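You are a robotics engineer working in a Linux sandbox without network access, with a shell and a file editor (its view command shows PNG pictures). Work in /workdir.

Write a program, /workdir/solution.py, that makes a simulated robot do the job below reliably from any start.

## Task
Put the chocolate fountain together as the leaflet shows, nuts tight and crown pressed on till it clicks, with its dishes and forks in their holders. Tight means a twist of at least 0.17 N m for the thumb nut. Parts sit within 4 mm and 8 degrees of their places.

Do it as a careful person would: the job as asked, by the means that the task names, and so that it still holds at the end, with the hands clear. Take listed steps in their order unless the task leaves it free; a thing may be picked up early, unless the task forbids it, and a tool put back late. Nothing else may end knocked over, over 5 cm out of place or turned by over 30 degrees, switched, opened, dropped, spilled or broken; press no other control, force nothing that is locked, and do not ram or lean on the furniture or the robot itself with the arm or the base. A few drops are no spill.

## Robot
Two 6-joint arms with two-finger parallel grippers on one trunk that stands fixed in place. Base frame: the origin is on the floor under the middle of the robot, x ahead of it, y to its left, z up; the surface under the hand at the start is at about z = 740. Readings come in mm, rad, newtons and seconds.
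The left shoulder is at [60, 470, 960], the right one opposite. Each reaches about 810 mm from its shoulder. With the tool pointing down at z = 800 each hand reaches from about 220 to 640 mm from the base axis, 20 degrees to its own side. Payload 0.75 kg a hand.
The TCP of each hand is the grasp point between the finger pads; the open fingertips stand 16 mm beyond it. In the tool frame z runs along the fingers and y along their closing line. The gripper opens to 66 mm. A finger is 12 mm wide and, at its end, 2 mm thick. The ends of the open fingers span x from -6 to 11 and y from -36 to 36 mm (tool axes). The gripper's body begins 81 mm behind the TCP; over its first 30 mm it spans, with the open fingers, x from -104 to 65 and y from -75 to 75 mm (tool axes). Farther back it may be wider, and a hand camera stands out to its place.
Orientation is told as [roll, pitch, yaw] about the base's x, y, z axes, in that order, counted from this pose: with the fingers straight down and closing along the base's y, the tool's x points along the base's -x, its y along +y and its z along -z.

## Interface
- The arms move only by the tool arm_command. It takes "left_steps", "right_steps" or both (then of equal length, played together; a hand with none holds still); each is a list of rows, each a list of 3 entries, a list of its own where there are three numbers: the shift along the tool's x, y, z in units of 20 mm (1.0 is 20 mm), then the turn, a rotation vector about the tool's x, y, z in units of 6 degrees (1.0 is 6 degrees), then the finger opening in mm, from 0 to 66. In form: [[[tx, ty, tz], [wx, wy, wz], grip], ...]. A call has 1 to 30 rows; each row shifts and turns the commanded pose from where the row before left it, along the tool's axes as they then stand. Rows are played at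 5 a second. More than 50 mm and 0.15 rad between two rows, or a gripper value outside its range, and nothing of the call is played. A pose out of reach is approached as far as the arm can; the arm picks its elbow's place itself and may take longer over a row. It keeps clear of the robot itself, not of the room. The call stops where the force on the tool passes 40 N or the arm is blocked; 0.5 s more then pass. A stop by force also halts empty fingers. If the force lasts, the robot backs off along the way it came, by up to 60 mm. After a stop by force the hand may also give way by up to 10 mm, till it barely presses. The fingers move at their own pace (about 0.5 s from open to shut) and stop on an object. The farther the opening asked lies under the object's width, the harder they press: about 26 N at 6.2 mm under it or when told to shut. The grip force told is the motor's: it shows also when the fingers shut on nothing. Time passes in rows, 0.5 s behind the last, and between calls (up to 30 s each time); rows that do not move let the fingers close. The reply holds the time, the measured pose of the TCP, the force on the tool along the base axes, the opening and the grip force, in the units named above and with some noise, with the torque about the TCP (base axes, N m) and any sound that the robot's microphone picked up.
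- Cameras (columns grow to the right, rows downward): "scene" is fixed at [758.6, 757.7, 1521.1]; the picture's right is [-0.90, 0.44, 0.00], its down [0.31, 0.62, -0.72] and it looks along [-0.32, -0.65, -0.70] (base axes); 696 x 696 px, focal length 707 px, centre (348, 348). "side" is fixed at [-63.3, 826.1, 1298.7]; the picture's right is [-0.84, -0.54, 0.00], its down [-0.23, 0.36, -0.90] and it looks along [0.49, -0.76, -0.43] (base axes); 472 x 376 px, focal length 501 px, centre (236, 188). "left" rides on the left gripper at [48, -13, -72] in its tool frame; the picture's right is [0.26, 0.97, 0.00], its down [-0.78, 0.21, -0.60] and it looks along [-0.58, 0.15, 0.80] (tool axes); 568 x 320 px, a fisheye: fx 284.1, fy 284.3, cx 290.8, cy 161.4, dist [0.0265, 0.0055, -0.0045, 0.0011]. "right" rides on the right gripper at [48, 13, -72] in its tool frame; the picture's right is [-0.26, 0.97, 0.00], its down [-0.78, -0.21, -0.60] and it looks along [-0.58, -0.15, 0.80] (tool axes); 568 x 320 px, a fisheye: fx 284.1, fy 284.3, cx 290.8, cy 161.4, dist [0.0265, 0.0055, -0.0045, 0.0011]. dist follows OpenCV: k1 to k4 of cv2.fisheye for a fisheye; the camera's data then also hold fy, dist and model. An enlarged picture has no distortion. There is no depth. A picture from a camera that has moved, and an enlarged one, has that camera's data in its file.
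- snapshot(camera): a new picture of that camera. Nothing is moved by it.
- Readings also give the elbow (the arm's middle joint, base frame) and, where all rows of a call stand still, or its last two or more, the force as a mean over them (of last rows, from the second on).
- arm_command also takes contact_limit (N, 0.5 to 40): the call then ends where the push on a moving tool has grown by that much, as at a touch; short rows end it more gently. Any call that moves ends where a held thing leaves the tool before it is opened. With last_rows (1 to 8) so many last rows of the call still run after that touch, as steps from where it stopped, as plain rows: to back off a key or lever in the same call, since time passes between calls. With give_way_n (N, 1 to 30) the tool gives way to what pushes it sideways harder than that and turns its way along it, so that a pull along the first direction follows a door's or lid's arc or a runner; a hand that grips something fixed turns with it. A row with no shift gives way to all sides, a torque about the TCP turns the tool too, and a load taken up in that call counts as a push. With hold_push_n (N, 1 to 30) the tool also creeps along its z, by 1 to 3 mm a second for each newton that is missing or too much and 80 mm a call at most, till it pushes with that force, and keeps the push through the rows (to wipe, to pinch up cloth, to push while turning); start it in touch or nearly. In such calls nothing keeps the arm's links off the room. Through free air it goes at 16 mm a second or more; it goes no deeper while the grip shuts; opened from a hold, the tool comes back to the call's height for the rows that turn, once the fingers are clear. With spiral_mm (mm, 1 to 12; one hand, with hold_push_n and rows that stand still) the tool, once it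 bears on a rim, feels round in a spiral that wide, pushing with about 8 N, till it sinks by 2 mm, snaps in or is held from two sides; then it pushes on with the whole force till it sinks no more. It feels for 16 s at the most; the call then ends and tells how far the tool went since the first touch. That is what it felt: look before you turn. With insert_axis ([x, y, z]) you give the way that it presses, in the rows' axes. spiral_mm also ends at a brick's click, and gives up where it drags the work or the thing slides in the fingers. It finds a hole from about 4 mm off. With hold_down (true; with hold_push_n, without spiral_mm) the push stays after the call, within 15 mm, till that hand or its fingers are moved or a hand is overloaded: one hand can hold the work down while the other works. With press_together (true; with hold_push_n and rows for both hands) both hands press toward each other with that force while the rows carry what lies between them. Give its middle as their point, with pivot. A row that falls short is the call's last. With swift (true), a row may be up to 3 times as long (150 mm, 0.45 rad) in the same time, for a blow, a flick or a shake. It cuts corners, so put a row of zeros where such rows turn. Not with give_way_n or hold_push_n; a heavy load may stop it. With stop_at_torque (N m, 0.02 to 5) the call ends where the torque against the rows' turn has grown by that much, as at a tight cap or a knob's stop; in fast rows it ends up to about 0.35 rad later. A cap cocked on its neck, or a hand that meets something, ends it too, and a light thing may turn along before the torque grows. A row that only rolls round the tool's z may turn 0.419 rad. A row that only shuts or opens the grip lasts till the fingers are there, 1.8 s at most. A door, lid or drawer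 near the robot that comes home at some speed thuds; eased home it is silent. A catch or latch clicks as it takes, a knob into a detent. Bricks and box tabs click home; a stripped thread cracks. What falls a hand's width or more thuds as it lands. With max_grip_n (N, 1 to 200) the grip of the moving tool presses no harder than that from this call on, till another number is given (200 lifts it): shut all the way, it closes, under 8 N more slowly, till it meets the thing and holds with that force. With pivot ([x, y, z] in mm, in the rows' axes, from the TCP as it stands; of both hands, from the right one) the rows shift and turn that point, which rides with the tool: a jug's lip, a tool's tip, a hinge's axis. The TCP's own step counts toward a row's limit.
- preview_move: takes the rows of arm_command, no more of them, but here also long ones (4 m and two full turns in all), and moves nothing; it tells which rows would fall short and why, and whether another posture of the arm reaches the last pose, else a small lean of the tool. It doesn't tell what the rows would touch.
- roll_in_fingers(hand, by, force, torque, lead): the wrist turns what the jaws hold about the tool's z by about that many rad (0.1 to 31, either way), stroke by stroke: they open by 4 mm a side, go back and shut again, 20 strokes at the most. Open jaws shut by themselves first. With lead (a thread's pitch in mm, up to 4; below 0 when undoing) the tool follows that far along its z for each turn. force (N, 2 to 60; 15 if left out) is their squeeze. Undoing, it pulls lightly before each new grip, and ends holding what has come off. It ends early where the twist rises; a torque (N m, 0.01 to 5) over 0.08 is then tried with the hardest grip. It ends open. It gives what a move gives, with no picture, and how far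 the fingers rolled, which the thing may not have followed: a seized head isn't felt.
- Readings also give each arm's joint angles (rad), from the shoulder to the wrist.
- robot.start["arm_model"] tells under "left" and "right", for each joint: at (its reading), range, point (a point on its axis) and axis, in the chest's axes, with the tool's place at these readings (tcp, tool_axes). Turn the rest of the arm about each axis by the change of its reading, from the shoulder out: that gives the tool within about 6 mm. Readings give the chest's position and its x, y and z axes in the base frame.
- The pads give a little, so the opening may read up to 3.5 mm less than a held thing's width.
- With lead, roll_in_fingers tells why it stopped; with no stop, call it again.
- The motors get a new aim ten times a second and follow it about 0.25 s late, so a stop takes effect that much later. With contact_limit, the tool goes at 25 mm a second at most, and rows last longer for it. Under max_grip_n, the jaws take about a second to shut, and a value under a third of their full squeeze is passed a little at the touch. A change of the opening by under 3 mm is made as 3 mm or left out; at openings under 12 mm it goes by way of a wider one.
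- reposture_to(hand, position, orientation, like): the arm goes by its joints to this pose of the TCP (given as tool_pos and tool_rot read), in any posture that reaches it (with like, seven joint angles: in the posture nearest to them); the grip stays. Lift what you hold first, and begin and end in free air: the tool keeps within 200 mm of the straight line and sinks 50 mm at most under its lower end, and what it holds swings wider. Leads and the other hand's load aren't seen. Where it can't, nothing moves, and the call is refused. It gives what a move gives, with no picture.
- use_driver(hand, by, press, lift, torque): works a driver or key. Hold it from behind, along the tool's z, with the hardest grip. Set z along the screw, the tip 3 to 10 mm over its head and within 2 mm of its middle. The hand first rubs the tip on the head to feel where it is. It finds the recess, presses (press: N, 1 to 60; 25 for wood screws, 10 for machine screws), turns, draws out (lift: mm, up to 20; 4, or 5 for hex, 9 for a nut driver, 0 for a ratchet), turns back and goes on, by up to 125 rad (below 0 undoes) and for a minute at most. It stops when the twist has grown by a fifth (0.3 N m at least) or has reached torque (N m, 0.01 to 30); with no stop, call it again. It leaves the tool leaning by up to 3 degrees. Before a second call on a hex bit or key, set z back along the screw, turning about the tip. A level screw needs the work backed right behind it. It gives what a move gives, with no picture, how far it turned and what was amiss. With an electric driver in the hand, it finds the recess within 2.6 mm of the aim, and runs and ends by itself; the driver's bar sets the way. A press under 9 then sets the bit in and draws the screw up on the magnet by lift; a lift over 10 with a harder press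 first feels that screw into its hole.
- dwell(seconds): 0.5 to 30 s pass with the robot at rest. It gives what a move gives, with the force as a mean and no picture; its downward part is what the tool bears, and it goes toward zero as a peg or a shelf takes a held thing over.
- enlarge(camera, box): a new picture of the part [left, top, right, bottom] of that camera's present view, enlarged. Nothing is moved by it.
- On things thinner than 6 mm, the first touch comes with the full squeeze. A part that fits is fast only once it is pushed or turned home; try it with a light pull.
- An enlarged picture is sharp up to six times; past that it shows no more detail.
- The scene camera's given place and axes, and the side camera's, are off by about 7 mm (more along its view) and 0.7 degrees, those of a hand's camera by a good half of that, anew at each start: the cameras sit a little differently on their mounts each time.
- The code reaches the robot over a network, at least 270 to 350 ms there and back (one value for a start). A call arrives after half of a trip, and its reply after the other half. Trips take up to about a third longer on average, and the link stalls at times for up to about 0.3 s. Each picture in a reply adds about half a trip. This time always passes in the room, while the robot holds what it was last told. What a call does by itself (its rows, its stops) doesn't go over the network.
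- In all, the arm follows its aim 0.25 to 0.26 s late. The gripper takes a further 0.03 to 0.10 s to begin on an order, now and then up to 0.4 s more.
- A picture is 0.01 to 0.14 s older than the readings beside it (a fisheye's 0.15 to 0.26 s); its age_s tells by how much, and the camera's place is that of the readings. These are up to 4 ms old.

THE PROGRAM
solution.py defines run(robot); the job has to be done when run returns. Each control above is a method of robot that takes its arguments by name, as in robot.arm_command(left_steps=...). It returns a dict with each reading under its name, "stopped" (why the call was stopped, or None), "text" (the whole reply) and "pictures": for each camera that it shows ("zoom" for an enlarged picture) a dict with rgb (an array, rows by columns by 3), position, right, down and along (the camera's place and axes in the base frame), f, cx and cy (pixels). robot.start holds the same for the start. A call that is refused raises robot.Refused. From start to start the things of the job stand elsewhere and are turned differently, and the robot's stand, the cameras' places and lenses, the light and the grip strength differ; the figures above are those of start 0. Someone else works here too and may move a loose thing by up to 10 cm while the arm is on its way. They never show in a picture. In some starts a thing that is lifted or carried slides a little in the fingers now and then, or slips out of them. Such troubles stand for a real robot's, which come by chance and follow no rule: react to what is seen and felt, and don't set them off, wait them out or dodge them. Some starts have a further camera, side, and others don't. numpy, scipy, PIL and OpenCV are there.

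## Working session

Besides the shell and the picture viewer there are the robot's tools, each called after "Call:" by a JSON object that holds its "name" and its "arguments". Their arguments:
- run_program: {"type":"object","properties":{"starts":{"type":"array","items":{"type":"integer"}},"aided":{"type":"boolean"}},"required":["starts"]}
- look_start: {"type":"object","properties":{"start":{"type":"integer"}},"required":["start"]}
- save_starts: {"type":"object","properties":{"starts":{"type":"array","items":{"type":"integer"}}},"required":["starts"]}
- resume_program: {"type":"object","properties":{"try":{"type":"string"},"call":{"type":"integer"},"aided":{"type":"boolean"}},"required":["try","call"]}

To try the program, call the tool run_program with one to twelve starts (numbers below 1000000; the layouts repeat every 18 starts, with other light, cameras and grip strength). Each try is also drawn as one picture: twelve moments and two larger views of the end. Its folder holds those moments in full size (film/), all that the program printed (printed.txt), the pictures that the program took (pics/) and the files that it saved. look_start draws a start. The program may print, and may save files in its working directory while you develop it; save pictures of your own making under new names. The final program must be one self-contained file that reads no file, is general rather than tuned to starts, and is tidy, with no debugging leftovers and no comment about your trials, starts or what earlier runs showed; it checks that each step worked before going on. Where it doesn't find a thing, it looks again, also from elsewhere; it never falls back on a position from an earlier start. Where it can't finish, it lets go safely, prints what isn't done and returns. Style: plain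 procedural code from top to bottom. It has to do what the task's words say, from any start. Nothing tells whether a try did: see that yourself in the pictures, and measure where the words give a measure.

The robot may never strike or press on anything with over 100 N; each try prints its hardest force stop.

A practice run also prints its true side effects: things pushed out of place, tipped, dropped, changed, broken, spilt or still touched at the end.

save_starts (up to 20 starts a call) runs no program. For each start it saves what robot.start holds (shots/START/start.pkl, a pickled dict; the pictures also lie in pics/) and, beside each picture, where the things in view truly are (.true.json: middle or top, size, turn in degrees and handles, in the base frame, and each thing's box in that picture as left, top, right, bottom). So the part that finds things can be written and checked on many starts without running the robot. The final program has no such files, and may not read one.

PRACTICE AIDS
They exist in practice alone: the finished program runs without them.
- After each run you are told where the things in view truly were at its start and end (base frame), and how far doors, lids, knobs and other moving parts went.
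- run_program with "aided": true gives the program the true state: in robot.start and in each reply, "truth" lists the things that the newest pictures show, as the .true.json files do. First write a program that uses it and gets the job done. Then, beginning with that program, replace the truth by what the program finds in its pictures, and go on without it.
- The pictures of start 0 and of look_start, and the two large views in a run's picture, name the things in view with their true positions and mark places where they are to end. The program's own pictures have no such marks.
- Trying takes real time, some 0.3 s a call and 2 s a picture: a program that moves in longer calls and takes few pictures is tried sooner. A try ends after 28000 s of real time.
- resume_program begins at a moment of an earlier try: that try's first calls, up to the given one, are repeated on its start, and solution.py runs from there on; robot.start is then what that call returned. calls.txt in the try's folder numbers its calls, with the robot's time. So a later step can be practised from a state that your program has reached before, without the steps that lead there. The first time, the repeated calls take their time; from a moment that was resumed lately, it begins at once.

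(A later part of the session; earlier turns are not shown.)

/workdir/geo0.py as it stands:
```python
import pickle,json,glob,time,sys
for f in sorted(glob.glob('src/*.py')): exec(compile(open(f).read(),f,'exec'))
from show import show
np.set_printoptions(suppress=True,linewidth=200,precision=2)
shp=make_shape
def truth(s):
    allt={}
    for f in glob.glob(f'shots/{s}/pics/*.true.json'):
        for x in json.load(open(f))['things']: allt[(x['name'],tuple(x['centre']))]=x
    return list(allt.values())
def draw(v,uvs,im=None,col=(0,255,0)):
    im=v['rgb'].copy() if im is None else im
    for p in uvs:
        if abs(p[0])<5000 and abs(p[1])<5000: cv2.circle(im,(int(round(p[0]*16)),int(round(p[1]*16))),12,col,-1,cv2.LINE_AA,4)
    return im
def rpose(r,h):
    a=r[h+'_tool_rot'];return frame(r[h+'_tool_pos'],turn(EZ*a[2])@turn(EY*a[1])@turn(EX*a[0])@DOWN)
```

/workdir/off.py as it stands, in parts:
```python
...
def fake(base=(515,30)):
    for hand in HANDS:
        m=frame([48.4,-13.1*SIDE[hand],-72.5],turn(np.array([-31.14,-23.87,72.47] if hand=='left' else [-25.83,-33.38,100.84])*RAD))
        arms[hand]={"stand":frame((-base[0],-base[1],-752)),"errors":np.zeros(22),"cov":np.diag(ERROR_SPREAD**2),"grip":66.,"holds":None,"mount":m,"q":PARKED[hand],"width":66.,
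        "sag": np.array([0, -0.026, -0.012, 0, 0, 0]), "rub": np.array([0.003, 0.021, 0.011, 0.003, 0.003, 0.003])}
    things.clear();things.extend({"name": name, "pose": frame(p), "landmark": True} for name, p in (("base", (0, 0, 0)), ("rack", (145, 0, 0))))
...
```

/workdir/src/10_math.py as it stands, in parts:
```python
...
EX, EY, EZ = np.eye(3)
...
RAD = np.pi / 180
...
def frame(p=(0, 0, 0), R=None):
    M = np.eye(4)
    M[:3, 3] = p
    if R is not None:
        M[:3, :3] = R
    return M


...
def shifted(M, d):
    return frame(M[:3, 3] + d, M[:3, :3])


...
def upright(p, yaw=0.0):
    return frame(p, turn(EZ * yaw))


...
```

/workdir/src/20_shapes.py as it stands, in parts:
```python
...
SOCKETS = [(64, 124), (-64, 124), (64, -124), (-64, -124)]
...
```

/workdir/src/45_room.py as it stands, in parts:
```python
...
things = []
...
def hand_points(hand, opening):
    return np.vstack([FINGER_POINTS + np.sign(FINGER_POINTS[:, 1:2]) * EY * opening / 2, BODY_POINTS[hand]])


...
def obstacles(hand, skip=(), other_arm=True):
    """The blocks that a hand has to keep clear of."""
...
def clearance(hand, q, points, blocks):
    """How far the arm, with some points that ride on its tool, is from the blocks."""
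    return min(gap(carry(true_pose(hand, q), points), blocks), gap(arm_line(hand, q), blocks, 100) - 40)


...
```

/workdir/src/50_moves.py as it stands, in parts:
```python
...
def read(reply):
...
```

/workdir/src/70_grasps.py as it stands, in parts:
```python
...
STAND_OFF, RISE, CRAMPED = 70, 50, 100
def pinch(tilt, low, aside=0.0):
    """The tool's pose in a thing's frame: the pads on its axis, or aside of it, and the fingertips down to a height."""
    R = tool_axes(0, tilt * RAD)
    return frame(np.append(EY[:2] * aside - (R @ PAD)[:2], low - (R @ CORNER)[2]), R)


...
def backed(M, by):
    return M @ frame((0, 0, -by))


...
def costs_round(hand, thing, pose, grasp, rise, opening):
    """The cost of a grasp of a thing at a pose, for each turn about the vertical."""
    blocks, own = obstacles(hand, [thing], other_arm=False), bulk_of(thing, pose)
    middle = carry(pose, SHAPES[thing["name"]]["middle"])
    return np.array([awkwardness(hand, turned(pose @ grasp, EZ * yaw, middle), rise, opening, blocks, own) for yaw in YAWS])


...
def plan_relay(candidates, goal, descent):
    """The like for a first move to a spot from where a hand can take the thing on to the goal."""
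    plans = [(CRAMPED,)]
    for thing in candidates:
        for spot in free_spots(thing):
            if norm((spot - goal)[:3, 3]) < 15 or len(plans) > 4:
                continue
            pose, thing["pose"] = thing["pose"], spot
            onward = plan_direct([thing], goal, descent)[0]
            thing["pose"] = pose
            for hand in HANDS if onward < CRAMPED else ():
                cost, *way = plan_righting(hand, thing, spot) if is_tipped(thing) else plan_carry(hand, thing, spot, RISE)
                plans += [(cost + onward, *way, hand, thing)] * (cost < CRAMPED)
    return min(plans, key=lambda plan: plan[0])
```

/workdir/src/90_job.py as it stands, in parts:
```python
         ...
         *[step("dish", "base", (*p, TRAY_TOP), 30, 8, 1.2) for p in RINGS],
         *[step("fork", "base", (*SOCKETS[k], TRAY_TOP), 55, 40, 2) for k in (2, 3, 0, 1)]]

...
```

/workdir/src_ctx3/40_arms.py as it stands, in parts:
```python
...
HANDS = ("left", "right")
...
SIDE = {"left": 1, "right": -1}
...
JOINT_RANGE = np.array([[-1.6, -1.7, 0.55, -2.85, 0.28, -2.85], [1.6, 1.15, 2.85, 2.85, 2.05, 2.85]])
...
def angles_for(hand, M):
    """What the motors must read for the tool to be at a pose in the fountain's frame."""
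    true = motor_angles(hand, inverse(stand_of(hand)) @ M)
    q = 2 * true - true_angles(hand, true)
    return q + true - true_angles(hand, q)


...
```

```bash
cd /workdir && python3 - <<'E'
s=open('src/70_grasps.py').read()
s=s.replace('''                plans += [(cost + onward, *way, hand, thing)] * (cost < CRAMPED)
''','''                if cost < CRAMPED:
                    plans.append((cost + onward, *way, hand, thing))
''')
open('src/70_grasps.py','w').write(s)
E
python3 dry.py "[0,8]"
```

```text
start 0
   PLAN bowl left direct 1.1 [ 34. 354.   0.] [ 0.  0. 70.]
   PLAN tower left direct 1.1 [-196.  355.    0.] [ 0.  0. 73.]
   PLAN nut left direct 4.6 [-207.  215.    0.] [ 0. 56. 84.]
   strokes [ -67. -113.]
   PLAN nut left relay 10.7 [-218.05  165.     -3.95] [-180.   30.    1.]
   PLAN nut right direct 4.9 [-180.   30.    0.] [  0. -56.  84.]
   strokes [103.  67.]
   PLAN auger right direct 4.9 [145. -60.   0.] [ 0.   0.  75.7]
   PLAN large tier right direct 3.5 [  66. -269.    0.] [  0.    0.  117.2]
   PLAN medium tier right direct 3.3 [  87. -424.    0.] [  0.    0.  153.2]
   PLAN small tier right direct 2.9 [ -90. -257.    0.] [  0.    0.  189.2]
   PLAN crown left direct 2.6 [-146.  211.    0.] [  0.    0.  233.2]
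   PLAN dish left direct 3.0 [-165.  -70.    0.] [  0. 152.  12.]
   PLAN dish right direct 3.1 [-209. -265.    0.] [   0. -152.   12.]
   PLAN fork left relay 2.4 [143. 178.   0.] [ -64. -124.   12.]
   PLAN fork right direct 0.9 [ -64. -124.    9.] [  64. -124.   12.]
   PLAN fork left direct 1.5 [145. 120.   0.] [ -64. -124.   12.]
   PLAN fork left direct 1.7 [143.  58.   0.] [ 64. 124.  12.]
   TROUBLE no hand can bring the fork to its place
   TROUBLE no hand can bring the fork to its place
   TROUBLE no hand can bring the fork to its place
   TROUBLE no hand can bring the fork to its place
   TROUBLE no hand can bring the fork to its place
   TROUBLE no hand can bring the fork to its place
 undone ['fork'] 41s rows 3157
start 8
   PLAN bowl left direct 1.2 [ 82. 328.   0.] [ 0.  0. 70.]
   PLAN tower left direct 0.8 [-120.  362.    0.] [ 0.  0. 73.]
   PLAN nut left direct 4.8 [-206.  288.    0.] [ 0. 56. 84.]
   strokes [ -67. -113.]
   PLAN nut left relay 10.5 [-224.  222.    1.] [-176.29   90.      7.84]
   PLAN nut right direct 5.0 [-180.   90.    0.] [  0. -56.  84.]
   strokes [103.  67.]
   PLAN auger right direct 5.0 [145. -60.   0.] [ 0.   0.  75.7]
   PLAN large tier right direct 3.6 [ 102. -286.    0.] [  0.    0.  117.2]
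   PLAN medium tier right direct 3.3 [ -72. -478.    0.] [  0.    0.  153.2]
   PLAN small tier right direct 2.9 [-161. -195.    0.] [  0.    0.  189.2]
   PLAN crown left direct 2.5 [-143.  161.    0.] [  0.    0.  233.2]
   PLAN dish left direct 3.9 [-135.  -78.    0.] [  0. 152.  12.]
   PLAN dish right direct 3.2 [-205. -307.    0.] [   0. -152.   12.]
   PLAN fork left relay 2.4 [143. 178.   0.] [ -64. -124.   12.]
   PLAN fork right direct 0.9 [ -64. -124.    9.] [  64. -124.   12.]
   PLAN fork left direct 1.5 [145. 123.   0.] [ -64. -124.   12.]
   PLAN fork left direct 1.7 [143.  58.   0.] [ 64. 124.  12.]
   TROUBLE no hand can bring the fork to its place
   TROUBLE no hand can bring the fork to its place
   TROUBLE no hand can bring the fork to its place
   TROUBLE no hand can bring the fork to its place
   TROUBLE no hand can bring the fork to its place
   TROUBLE no hand can bring the fork to its place
 undone ['fork'] 44s rows 3093
```

```bash
cd /workdir && sed -i 's/for k in (2, 3, 0, 1)/for k in (2, 3, 1, 0)/' src/90_job.py && (python3 dry.py "range(0,9)" > o1 2>&1 & python3 dry.py "range(9,18)" > o2 2>&1; wait) ; cat o1 o2 | grep -v "direct\|strokes" | uniq
```

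```text
start 0
   PLAN nut left relay 10.7 [-218.05  165.     -3.95] [-180.   30.    1.]
   PLAN fork left relay 2.4 [143. 178.   0.] [ -64. -124.   12.]
   TROUBLE no hand can bring the fork to its place
 undone ['fork'] 51s rows 3164
start 1
   PLAN nut left relay 10.2 [-153.  228.    0.] [-180.   60.    0.]
   PLAN fork left relay 2.4 [144. 178.   0.] [ -64. -124.   12.]
   TROUBLE no hand can bring the fork to its place
 undone ['fork'] 42s rows 3046
start 2
   PLAN nut left relay 11.5 [-73. 262.   0.] [-140.   90.    0.]
   PLAN fork left relay 2.4 [144. 178.   0.] [ -64. -124.   12.]
   TROUBLE no hand can bring the fork to its place
 undone ['fork'] 50s rows 3096
start 3
   PLAN nut left relay 10.3 [-120.  118.    0.] [-140.  -90.    0.]
   PLAN fork left relay 2.4 [144. 178.   0.] [ -64. -124.   12.]
   TROUBLE no hand can bring the fork to its place
 undone ['fork'] 60s rows 3007
start 4
   PLAN fork left relay 2.4 [143. 178.   0.] [ -64. -124.   12.]
   TROUBLE no hand can bring the fork to its place
 undone ['fork'] 53s rows 2981
start 5
 undone [] 28s rows 2907
start 6
   PLAN nut left relay 9.7 [-220.59   93.     -4.44] [-180.   30.    1.]
   PLAN fork left relay 2.4 [144. 178.   0.] [ -64. -124.   12.]
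   TROUBLE no hand can bring the fork to its place
 undone ['fork'] 51s rows 3087
start 7
   PLAN fork left relay 2.4 [143. 178.   0.] [ -64. -124.   12.]
   TROUBLE no hand can bring the fork to its place
 undone ['fork'] 47s rows 2929
start 8
   PLAN nut left relay 10.5 [-224.  222.    1.] [-176.29   90.      7.84]
   PLAN fork left relay 2.4 [143. 178.   0.] [ -64. -124.   12.]
   TROUBLE no hand can bring the fork to its place
 undone ['fork'] 43s rows 3164
start 9
   PLAN nut left relay 8.8 [-221.  140.   -0.] [-176.29  120.      7.84]
   PLAN fork left relay 2.6 [143. 178.   0.] [-64. 124.  12.]
   TROUBLE no hand can bring the fork to its place
 undone ['fork'] 49s rows 3094
start 10
   PLAN nut left relay 9.8 [-219.5    68.     -4.36] [-180.   60.    1.]
   PLAN fork left relay 2.4 [144. 178.   0.] [ -64. -124.   12.]
   TROUBLE no hand can bring the fork to its place
 undone ['fork'] 41s rows 3010
start 11
   PLAN nut left relay 8.5 [-229.  130.    1.] [-176.29  150.      7.84]
   PLAN fork left relay 2.4 [144. 178.   0.] [ -64. -124.   12.]
   TROUBLE no hand can bring the fork to its place
 undone ['fork'] 44s rows 3138
start 12
   PLAN fork left relay 2.4 [144. 178.   0.] [ -64. -124.   12.]
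   TROUBLE no hand can bring the fork to its place
 undone ['fork'] 48s rows 2838
start 13
   PLAN nut left relay 9.7 [-228.  -70.   -0.] [-176.29   90.      7.84]
   PLAN fork left relay 2.4 [144. 178.   0.] [ -64. -124.   12.]
   TROUBLE no hand can bring the fork to its place
 undone ['fork'] 59s rows 3125
start 14
   PLAN fork left relay 2.6 [143. 178.   0.] [-64. 124.  12.]
   TROUBLE no hand can bring the fork to its place
 undone ['fork'] 38s rows 2947
start 15
   PLAN nut left relay 8.9 [-224.   -8.   -0.] [-176.29   30.      7.84]
   PLAN fork left relay 2.4 [143. 178.   0.] [ -64. -124.   12.]
   TROUBLE no hand can bring the fork to its place
 undone ['fork'] 51s rows 3130
start 16
   PLAN fork left relay 2.6 [144. 178.   0.] [-64. 124.  12.]
   TROUBLE no hand can bring the fork to its place
 undone ['fork'] 43s rows 2945
start 17
   PLAN fork left relay 2.4 [144. 178.   0.] [ -64. -124.   12.]
   TROUBLE no hand can bring the fork to its place
 undone ['fork'] 42s rows 2913
```

```bash
cd /workdir && grep -A30 "start 0" o1 | grep fork | uniq; grep -A30 "start 9" o2 | grep fork | uniq; cat > t15.py <<'E'
exec(open('off.py').read())
for base in ((515,30),(515,-20),(465,-20)):
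  for filled in ([],[0],[1],[2],[3]):
    fake(base)
    for n,p in (('bowl',(0,0,70)),('tower',(0,0,73)),('large tier',(0,0,117)),('medium tier',(0,0,153)),('small tier',(0,0,189)),('crown',(0,0,233)),('dish',(0,152,12)),('dish',(0,-152,12))): things.append({'name':n,'pose':frame(p)})
    for k in filled: things.append({'name':'fork','pose':frame((*SOCKETS[k],12))})
    f={'name':'fork','pose':frame((145,0,0))};things.append(f)
    o='%s %s'%(base,filled)
    for h in HANDS:
        o+=' | '+h+' rack0'
        for tilt in (35,45,55,65,75):
            o+=' %.1f'%costs_round(h,f,f['pose'],pinch(tilt,130),50,36).min()
        o+=' sockets'
        for p in SOCKETS: o+=' %.1f'%min(costs_round(h,f,frame((*p,12)),pinch(t,130),55,27).min() for t in (45,55,65))
    print(o)
E
python3 t15.py
```

```text
   PLAN fork left relay 2.4 [143. 178.   0.] [ -64. -124.   12.]
   PLAN fork right direct 0.9 [ -64. -124.    9.] [  64. -124.   12.]
   PLAN fork left direct 1.5 [145. 120.   0.] [ -64. -124.   12.]
   PLAN fork left direct 1.7 [143.  58.   0.] [-64. 124.  12.]
   TROUBLE no hand can bring the fork to its place
 undone ['fork'] 51s rows 3164
   PLAN fork left relay 2.6 [143. 178.   0.] [-64. 124.  12.]
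   PLAN fork right direct 1.3 [-64. 124.   9.] [  64. -124.   12.]
   PLAN fork left direct 3.0 [145. 123.   0.] [ -64. -124.   12.]
   PLAN fork left direct 2.9 [143.  58.   0.] [-64. 124.  12.]
   TROUBLE no hand can bring the fork to its place
 undone ['fork'] 49s rows 3094
(515, 30) [] | left rack0 inf inf inf 105.7 106.0 sockets 0.6 0.5 inf 0.8 | right rack0 inf inf inf inf inf sockets inf 1.6 0.6 0.6
(515, 30) [0] | left rack0 inf inf inf inf inf sockets 2.1 0.5 inf 0.8 | right rack0 inf inf inf inf inf sockets inf 1.6 0.6 0.6
(515, 30) [1] | left rack0 inf inf inf 105.7 106.0 sockets 0.6 2.1 inf 0.8 | right rack0 inf inf inf inf inf sockets inf 2.9 0.6 0.6
(515, 30) [2] | left rack0 inf inf inf 105.7 106.0 sockets 0.6 0.5 inf 0.8 | right rack0 inf inf inf inf inf sockets inf 1.6 2.1 0.6
(515, 30) [3] | left rack0 inf inf inf 105.7 106.0 sockets 0.6 0.5 inf 2.2 | right rack0 inf inf inf inf inf sockets inf 1.6 0.6 2.1
(515, -20) [] | left rack0 inf inf inf inf 108.3 sockets 0.6 0.6 inf 1.5 | right rack0 inf inf inf 105.9 106.2 sockets inf 0.7 0.6 0.5
(515, -20) [0] | left rack0 inf inf inf inf inf sockets 2.1 0.6 inf 1.5 | right rack0 inf inf inf 105.9 106.2 sockets inf 0.7 0.6 0.5
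(515, -20) [1] | left rack0 inf inf inf inf 108.3 sockets 0.6 2.1 inf 1.5 | right rack0 inf inf inf 105.9 106.2 sockets inf 2.1 0.6 0.5
(515, -20) [2] | left rack0 inf inf inf inf 108.3 sockets 0.6 0.6 inf 1.5 | right rack0 inf inf inf 107.0 106.9 sockets inf 0.7 2.1 0.5
(515, -20) [3] | left rack0 inf inf inf inf 108.3 sockets 0.6 0.6 inf 2.9 | right rack0 inf inf inf 105.9 106.2 sockets inf 0.7 0.6 2.1
(465, -20) [] | left rack0 inf inf 2.6 2.9 3.2 sockets 0.6 0.5 inf 1.0 | right rack0 inf 3.1 2.1 1.9 2.2 sockets inf 0.6 0.6 0.5
(465, -20) [0] | left rack0 inf inf inf 4.9 inf sockets 2.1 0.5 inf 1.0 | right rack0 inf 3.1 2.1 1.9 2.2 sockets inf 0.6 0.6 0.5
(465, -20) [1] | left rack0 inf inf 2.6 2.9 3.2 sockets 0.6 2.1 inf 1.0 | right rack0 inf 3.1 2.1 1.9 2.2 sockets inf 2.1 0.6 0.5
(465, -20) [2] | left rack0 inf inf 2.6 2.9 3.2 sockets 0.6 0.5 inf 1.0 | right rack0 inf 3.1 2.8 4.4 106.0 sockets inf 0.6 2.1 0.5
(465, -20) [3] | left rack0 inf inf 2.6 2.9 3.2 sockets 0.6 0.5 inf 2.5 | right rack0 inf 3.1 2.1 1.9 2.2 sockets inf 0.6 0.6 2.1
```

```bash
cd /workdir && cat > t15.py <<'E'
exec(open('off.py').read())
for base,h,filled in (((515,30),'left',[1,2,3]),((515,-20),'right',[1,2,3]),((515,-20),'right',[]),((515,-20),'left',[1,2,3])):
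    fake(base)
    for n,p in (('bowl',(0,0,70)),('tower',(0,0,73)),('large tier',(0,0,117)),('medium tier',(0,0,153)),('small tier',(0,0,189)),('crown',(0,0,233)),('dish',(0,152,12)),('dish',(0,-152,12))): things.append({'name':n,'pose':frame(p)})
    for k in filled: things.append({'name':'fork','pose':frame((*SOCKETS[k],12))})
    B=obstacles(h,other_arm=False);print(base,h,filled)
    for low in (130,144):
      for tilt in (60,65,70,75,80,85):
        o='%d %d'%(low,tilt)
        for hd in range(-50,-86,-5):
            M=upright((145,0,0),hd*SIDE[h]*RAD)@pinch(tilt,low)
            ps=[M,backed(M,35),backed(M,70),shifted(M,EZ*25),shifted(M,EZ*50)];qs=[angles_for(h,p) for p in ps]
            m=np.array([np.minimum(q-JOINT_RANGE[0],JOINT_RANGE[1]-q) for q in qs]).min(0)
            o+=' | %5.2f j%d %5.1f'%(m.min(),m.argmin()+1,min(clearance(h,q,hand_points(h,30),B) for q in qs))
        print(o)
E
python3 t15.py
```

```text
(515, 30) left [1, 2, 3]
130 60 |  0.05 j5  -3.3 |  0.13 j2   3.8 |  0.08 j3   4.3 | -0.08 j3  10.6 | -0.35 j3  19.9 | -0.35 j3  26.9 | -0.35 j3  26.4 | -0.35 j3  22.0
130 65 |  0.03 j5  -3.8 |  0.14 j5  -3.8 |  0.11 j2   0.6 |  0.05 j2  10.0 | -0.13 j3  19.8 | -0.35 j3  27.8 | -0.35 j3  29.0 | -0.35 j3  23.7
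130 70 |  0.02 j5  -4.1 |  0.13 j5  -2.1 |  0.11 j2   1.1 |  0.06 j2   9.6 | -0.01 j2  18.8 | -0.35 j3  28.4 | -0.35 j3  28.5 | -0.35 j3  25.4
130 75 |  0.05 j5  -4.5 |  0.14 j2  -4.5 |  0.11 j2   0.5 |  0.06 j2   9.8 | -0.01 j2  18.4 | -0.14 j3  23.0 | -0.35 j3  23.3 | -0.35 j3  23.5
130 80 |  0.11 j5  -4.2 |  0.12 j2  -4.0 |  0.09 j2   0.3 |  0.04 j2   7.0 | -0.03 j2  12.1 | -0.14 j2  17.3 | -0.35 j3  17.9 | -0.35 j3  18.5
130 85 |  0.12 j2  -5.6 |  0.09 j2  -3.4 |  0.06 j2  -2.6 |  0.01 j2  -0.6 | -0.06 j2   9.5 | -0.16 j2  11.7 | -0.35 j3  12.6 | -0.35 j3  13.5
144 60 |  0.07 j5  -0.9 |  0.15 j3   4.1 |  0.04 j3  10.9 | -0.14 j3  18.9 | -0.35 j3  26.1 | -0.35 j3  30.8 | -0.35 j3  36.0 | -0.35 j3  31.7
144 65 |  0.03 j5  -2.7 |  0.14 j5   4.1 |  0.13 j2  10.3 |  0.06 j3  14.8 | -0.19 j3  23.0 | -0.35 j3  31.4 | -0.35 j3  38.7 | -0.35 j3  34.9
144 70 |  0.02 j5  -3.5 |  0.13 j5   1.7 |  0.14 j2   2.5 |  0.08 j2  11.5 | -0.00 j3  21.4 | -0.35 j3  31.3 | -0.35 j3  39.2 | -0.35 j3  36.3
144 75 |  0.04 j5  -3.9 |  0.15 j5  -2.9 |  0.13 j2   1.5 |  0.08 j2  11.2 |  0.01 j2  21.3 | -0.18 j3  30.9 | -0.35 j3  37.0 | -0.35 j3  36.0
144 80 |  0.10 j5  -4.3 |  0.15 j2  -0.8 |  0.11 j2   1.6 |  0.06 j2  10.5 | -0.00 j2  20.3 | -0.11 j2  29.1 | -0.35 j3  31.6 | -0.35 j3  31.9
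144 85 |  0.14 j6  -3.9 |  0.12 j2  -2.0 |  0.09 j2   1.1 |  0.04 j2  10.8 | -0.03 j2  15.7 | -0.13 j2  23.4 | -0.35 j3  26.2 | -0.35 j3  26.9
(515, -20) right [1, 2, 3]
130 60 |  0.05 j5  -3.7 |  0.10 j2   1.8 | -0.01 j3  -0.9 | -0.25 j3  -3.6 | -0.35 j3   3.0 | -0.35 j3   7.4 | -0.35 j3   0.4 | -0.35 j3  -4.0
130 65 |  0.01 j5  -3.8 |  0.12 j2  -3.8 |  0.08 j2  -1.4 |  0.01 j3  -3.4 | -0.35 j3   2.9 | -0.35 j3   3.0 | -0.35 j3  -0.0 | -0.35 j3  -2.7
130 70 |  0.01 j5  -3.8 |  0.12 j5  -2.6 |  0.09 j2  -1.3 |  0.03 j2  -3.4 | -0.06 j3  -2.7 | -0.35 j3  -5.1 | -0.35 j3   0.8 | -0.35 j3  -1.7
130 75 |  0.03 j5  -4.5 |  0.12 j2  -4.5 |  0.08 j2  -0.8 |  0.03 j2  -4.4 | -0.05 j2  -3.8 | -0.35 j3  -5.2 | -0.35 j3   0.9 | -0.35 j3  -4.8
130 80 |  0.09 j5  -4.2 |  0.10 j2  -4.0 |  0.06 j2  -1.4 |  0.01 j2  -5.3 | -0.06 j2  -3.7 | -0.20 j2  -5.6 | -0.35 j3   1.3 | -0.35 j3  -5.6
130 85 |  0.10 j2  -5.6 |  0.07 j2  -3.7 |  0.04 j2  -2.6 | -0.01 j2  -5.5 | -0.09 j2  -3.5 | -0.22 j2  -5.8 | -0.35 j3   1.5 | -0.35 j3  -5.6
144 60 |  0.06 j5  -0.9 |  0.08 j3   1.8 | -0.05 j3  -0.4 | -0.35 j3  -2.3 | -0.35 j3   3.0 | -0.35 j3   9.8 | -0.35 j3   5.9 | -0.35 j3   0.6
144 65 |  0.02 j5  -3.7 |  0.14 j5   1.8 |  0.10 j2  -0.7 | -0.03 j3  -3.4 | -0.35 j3   2.9 | -0.35 j3  10.7 | -0.35 j3   4.6 | -0.35 j3   0.3
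144 70 |  0.01 j5  -3.7 |  0.12 j5   1.7 |  0.11 j2  -0.8 |  0.06 j2  -3.4 | -0.10 j3   3.4 | -0.35 j3   4.4 | -0.35 j3   0.8 | -0.35 j3   0.3
144 75 |  0.02 j5  -4.1 |  0.13 j5  -4.1 |  0.11 j2  -0.8 |  0.06 j2  -3.8 | -0.02 j2  -2.8 | -0.35 j3  -4.6 | -0.35 j3   1.0 | -0.35 j3  -0.8
144 80 |  0.08 j5  -3.7 |  0.13 j2  -3.1 |  0.09 j2  -0.3 |  0.04 j2  -5.3 | -0.03 j2  -3.7 | -0.18 j3  -5.6 | -0.35 j3   1.3 | -0.35 j3  -2.6
144 85 |  0.13 j2  -3.9 |  0.10 j2  -2.9 |  0.07 j2  -1.6 |  0.02 j2  -5.5 | -0.05 j2  -3.5 | -0.18 j2  -5.8 | -0.35 j3   1.5 | -0.35 j3  -4.6
(515, -20) right []
130 60 |  0.05 j5  -3.7 |  0.10 j2   3.8 | -0.01 j3   4.3 | -0.25 j3  10.6 | -0.35 j3  19.2 | -0.35 j3  24.8 | -0.35 j3  20.7 | -0.35 j3  21.8
130 65 |  0.01 j5  -3.8 |  0.12 j2  -3.8 |  0.08 j2   0.6 |  0.01 j3  10.0 | -0.35 j3  19.8 | -0.35 j3  26.6 | -0.35 j3  20.6 | -0.35 j3  17.5
130 70 |  0.01 j5  -3.8 |  0.12 j5  -2.2 |  0.09 j2   1.1 |  0.03 j2   9.6 | -0.06 j3  18.8 | -0.35 j3  24.0 | -0.35 j3  17.7 | -0.35 j3  13.2
130 75 |  0.03 j5  -4.5 |  0.12 j2  -4.5 |  0.08 j2   0.5 |  0.03 j2   9.8 | -0.05 j2  18.4 | -0.35 j3  21.4 | -0.35 j3  18.7 | -0.35 j3  11.1
130 80 |  0.09 j5  -4.2 |  0.10 j2  -4.0 |  0.06 j2   0.3 |  0.01 j2   7.0 | -0.06 j2  12.1 | -0.20 j2  17.3 | -0.35 j3  17.9 | -0.35 j3  11.5
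130 85 |  0.10 j2  -5.6 |  0.07 j2  -3.7 |  0.04 j2  -2.6 | -0.01 j2  -0.6 | -0.09 j2   9.5 | -0.22 j2  11.7 | -0.35 j3  12.6 | -0.35 j3  11.9
144 60 |  0.06 j5  -0.9 |  0.08 j3   4.0 | -0.05 j3  10.9 | -0.35 j3  18.9 | -0.35 j3  24.5 | -0.35 j3  24.8 | -0.35 j3  20.7 | -0.35 j3  24.7
144 65 |  0.02 j5  -3.7 |  0.14 j5   4.1 |  0.10 j2  10.3 | -0.03 j3  14.8 | -0.35 j3  23.0 | -0.35 j3  26.6 | -0.35 j3  21.4 | -0.35 j3  18.7
144 70 |  0.01 j5  -3.7 |  0.12 j5   1.7 |  0.11 j2   2.5 |  0.06 j2  11.5 | -0.10 j3  21.4 | -0.35 j3  24.2 | -0.35 j3  17.7 | -0.35 j3  14.0
144 75 |  0.02 j5  -4.1 |  0.13 j5  -4.1 |  0.11 j2   1.5 |  0.06 j2  11.2 | -0.02 j2  21.3 | -0.35 j3  21.4 | -0.35 j3  18.7 | -0.35 j3  11.1
144 80 |  0.08 j5  -3.7 |  0.13 j2  -0.8 |  0.09 j2   1.6 |  0.04 j2  10.5 | -0.03 j2  20.3 | -0.18 j3  22.0 | -0.35 j3  19.5 | -0.35 j3  11.5
144 85 |  0.13 j2  -3.9 |  0.10 j2  -2.2 |  0.07 j2   1.1 |  0.02 j2  10.8 | -0.05 j2  15.7 | -0.18 j2  22.9 | -0.35 j3  20.2 | -0.35 j3  11.9
(515, -20) left [1, 2, 3]
130 60 | -0.35 j3  -3.3 | -0.35 j3   3.1 | -0.35 j3   3.9 | -0.35 j3   9.8 | -0.35 j3  17.7 | -0.35 j3  22.8 | -0.35 j3  20.9 | -0.35 j3  15.0
130 65 | -0.03 j5  -3.8 | -0.11 j3  -3.8 | -0.35 j3   0.6 | -0.35 j3   9.3 | -0.35 j3  18.9 | -0.35 j3  25.6 | -0.35 j3  22.8 | -0.35 j3  17.4
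130 70 | -0.03 j5  -4.1 |  0.00 j2  -2.1 | -0.07 j3   1.1 | -0.35 j3   9.6 | -0.35 j3  17.6 | -0.35 j3  25.0 | -0.35 j3  24.0 | -0.35 j3  19.5
130 75 | -0.04 j5  -4.5 |  0.01 j2  -4.5 | -0.04 j2   0.5 | -0.13 j3   9.8 | -0.35 j3  18.3 | -0.35 j3  23.3 | -0.35 j3  23.6 | -0.35 j3  20.0
130 80 | -0.01 j5  -4.2 | -0.00 j2  -4.0 | -0.05 j2   0.3 | -0.13 j2   7.0 | -0.35 j3  12.0 | -0.35 j3  18.0 | -0.35 j3  18.7 | -0.35 j3  19.4
130 85 |  0.00 j2  -5.6 | -0.03 j2  -3.4 | -0.07 j2  -2.6 | -0.15 j2  -0.6 | -0.35 j3   9.2 | -0.35 j3  12.8 | -0.35 j3  13.9 | -0.35 j3  15.0
144 60 | -0.35 j3  -0.9 | -0.35 j3   3.4 | -0.35 j3   8.8 | -0.35 j3  14.9 | -0.35 j3  22.3 | -0.35 j3  28.1 | -0.35 j3  26.1 | -0.35 j3  20.8
144 65 | -0.04 j3  -2.7 | -0.16 j3   4.1 | -0.35 j3  10.3 | -0.35 j3  14.1 | -0.35 j3  22.4 | -0.35 j3  30.7 | -0.35 j3  29.0 | -0.35 j3  24.5
144 70 | -0.03 j5  -3.5 |  0.03 j2   1.7 | -0.10 j3   2.5 | -0.35 j3  11.4 | -0.35 j3  20.7 | -0.35 j3  31.0 | -0.35 j3  31.4 | -0.35 j3  26.6
144 75 | -0.04 j5  -3.9 |  0.03 j2  -2.9 | -0.02 j2   1.5 | -0.17 j3  11.2 | -0.35 j3  20.8 | -0.35 j3  30.0 | -0.35 j3  31.0 | -0.35 j3  27.6
144 80 | -0.02 j5  -4.3 |  0.03 j2  -0.8 | -0.02 j2   1.6 | -0.10 j2  10.5 | -0.35 j3  20.0 | -0.35 j3  28.1 | -0.35 j3  28.8 | -0.35 j3  27.2
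144 85 |  0.03 j2  -3.9 |  0.00 j2  -2.0 | -0.04 j2   1.1 | -0.11 j2  10.8 | -0.35 j3  15.7 | -0.35 j3  23.2 | -0.35 j3  26.6 | -0.35 j3  25.9
```

```bash
cd /workdir && ls && wc -l src/*.py && cat build.py
```

```text
G.json
G_out.json
an1.py
build.py
cams0.pkl
cams4.pkl
deta.pkl
detb.pkl
dev
dry.py
exp
f1.py
f2.py
f3.py
f4.py
f5.py
f6.py
geo0.py
geo1.py
geo2.py
geo3.py
geo4.py
geo5.py
k1.py
k2.py
k3.py
k4.py
k5.py
k6.py
kin0.pkl
mont.py
o1
o2
off.py
ovs.py
pics
plot.py
runs
shots
show.py
solution.py
src
src_ctx3
start0
survey.py
t1.py
t10.py
t11.py
t12.py
t13.py
t14.py
t15.py
t2.py
t3.py
t4.py
t5.py
t6.py
t7.py
t8.py
t9.py
   86 src/10_math.py
  152 src/20_shapes.py
  283 src/30_vision.py
  113 src/40_arms.py
  144 src/45_room.py
  142 src/50_moves.py
  222 src/60_seeing.py
  151 src/65_finding.py
  140 src/70_grasps.py
  118 src/80_handling.py
  127 src/85_seating.py
   81 src/88_fastening.py
  132 src/90_job.py
 1891 total
import glob,sys,base64,os
s=''.join(open(f).read() for f in sorted(glob.glob('src/*.py')))
if len(sys.argv)>1:
    s+='\n\n'+open('dev/lib.py').read()
    for a in sys.argv[1:]:
        if a.endswith('.pkl'): s+='\nSTATE=%r\n'%base64.b64encode(open(a,'rb').read())
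        else: s+='\n\n'+open(f'dev/{a}.py').read()
open('solution.py','w').write(s)
compile(s,'solution.py','exec')
```

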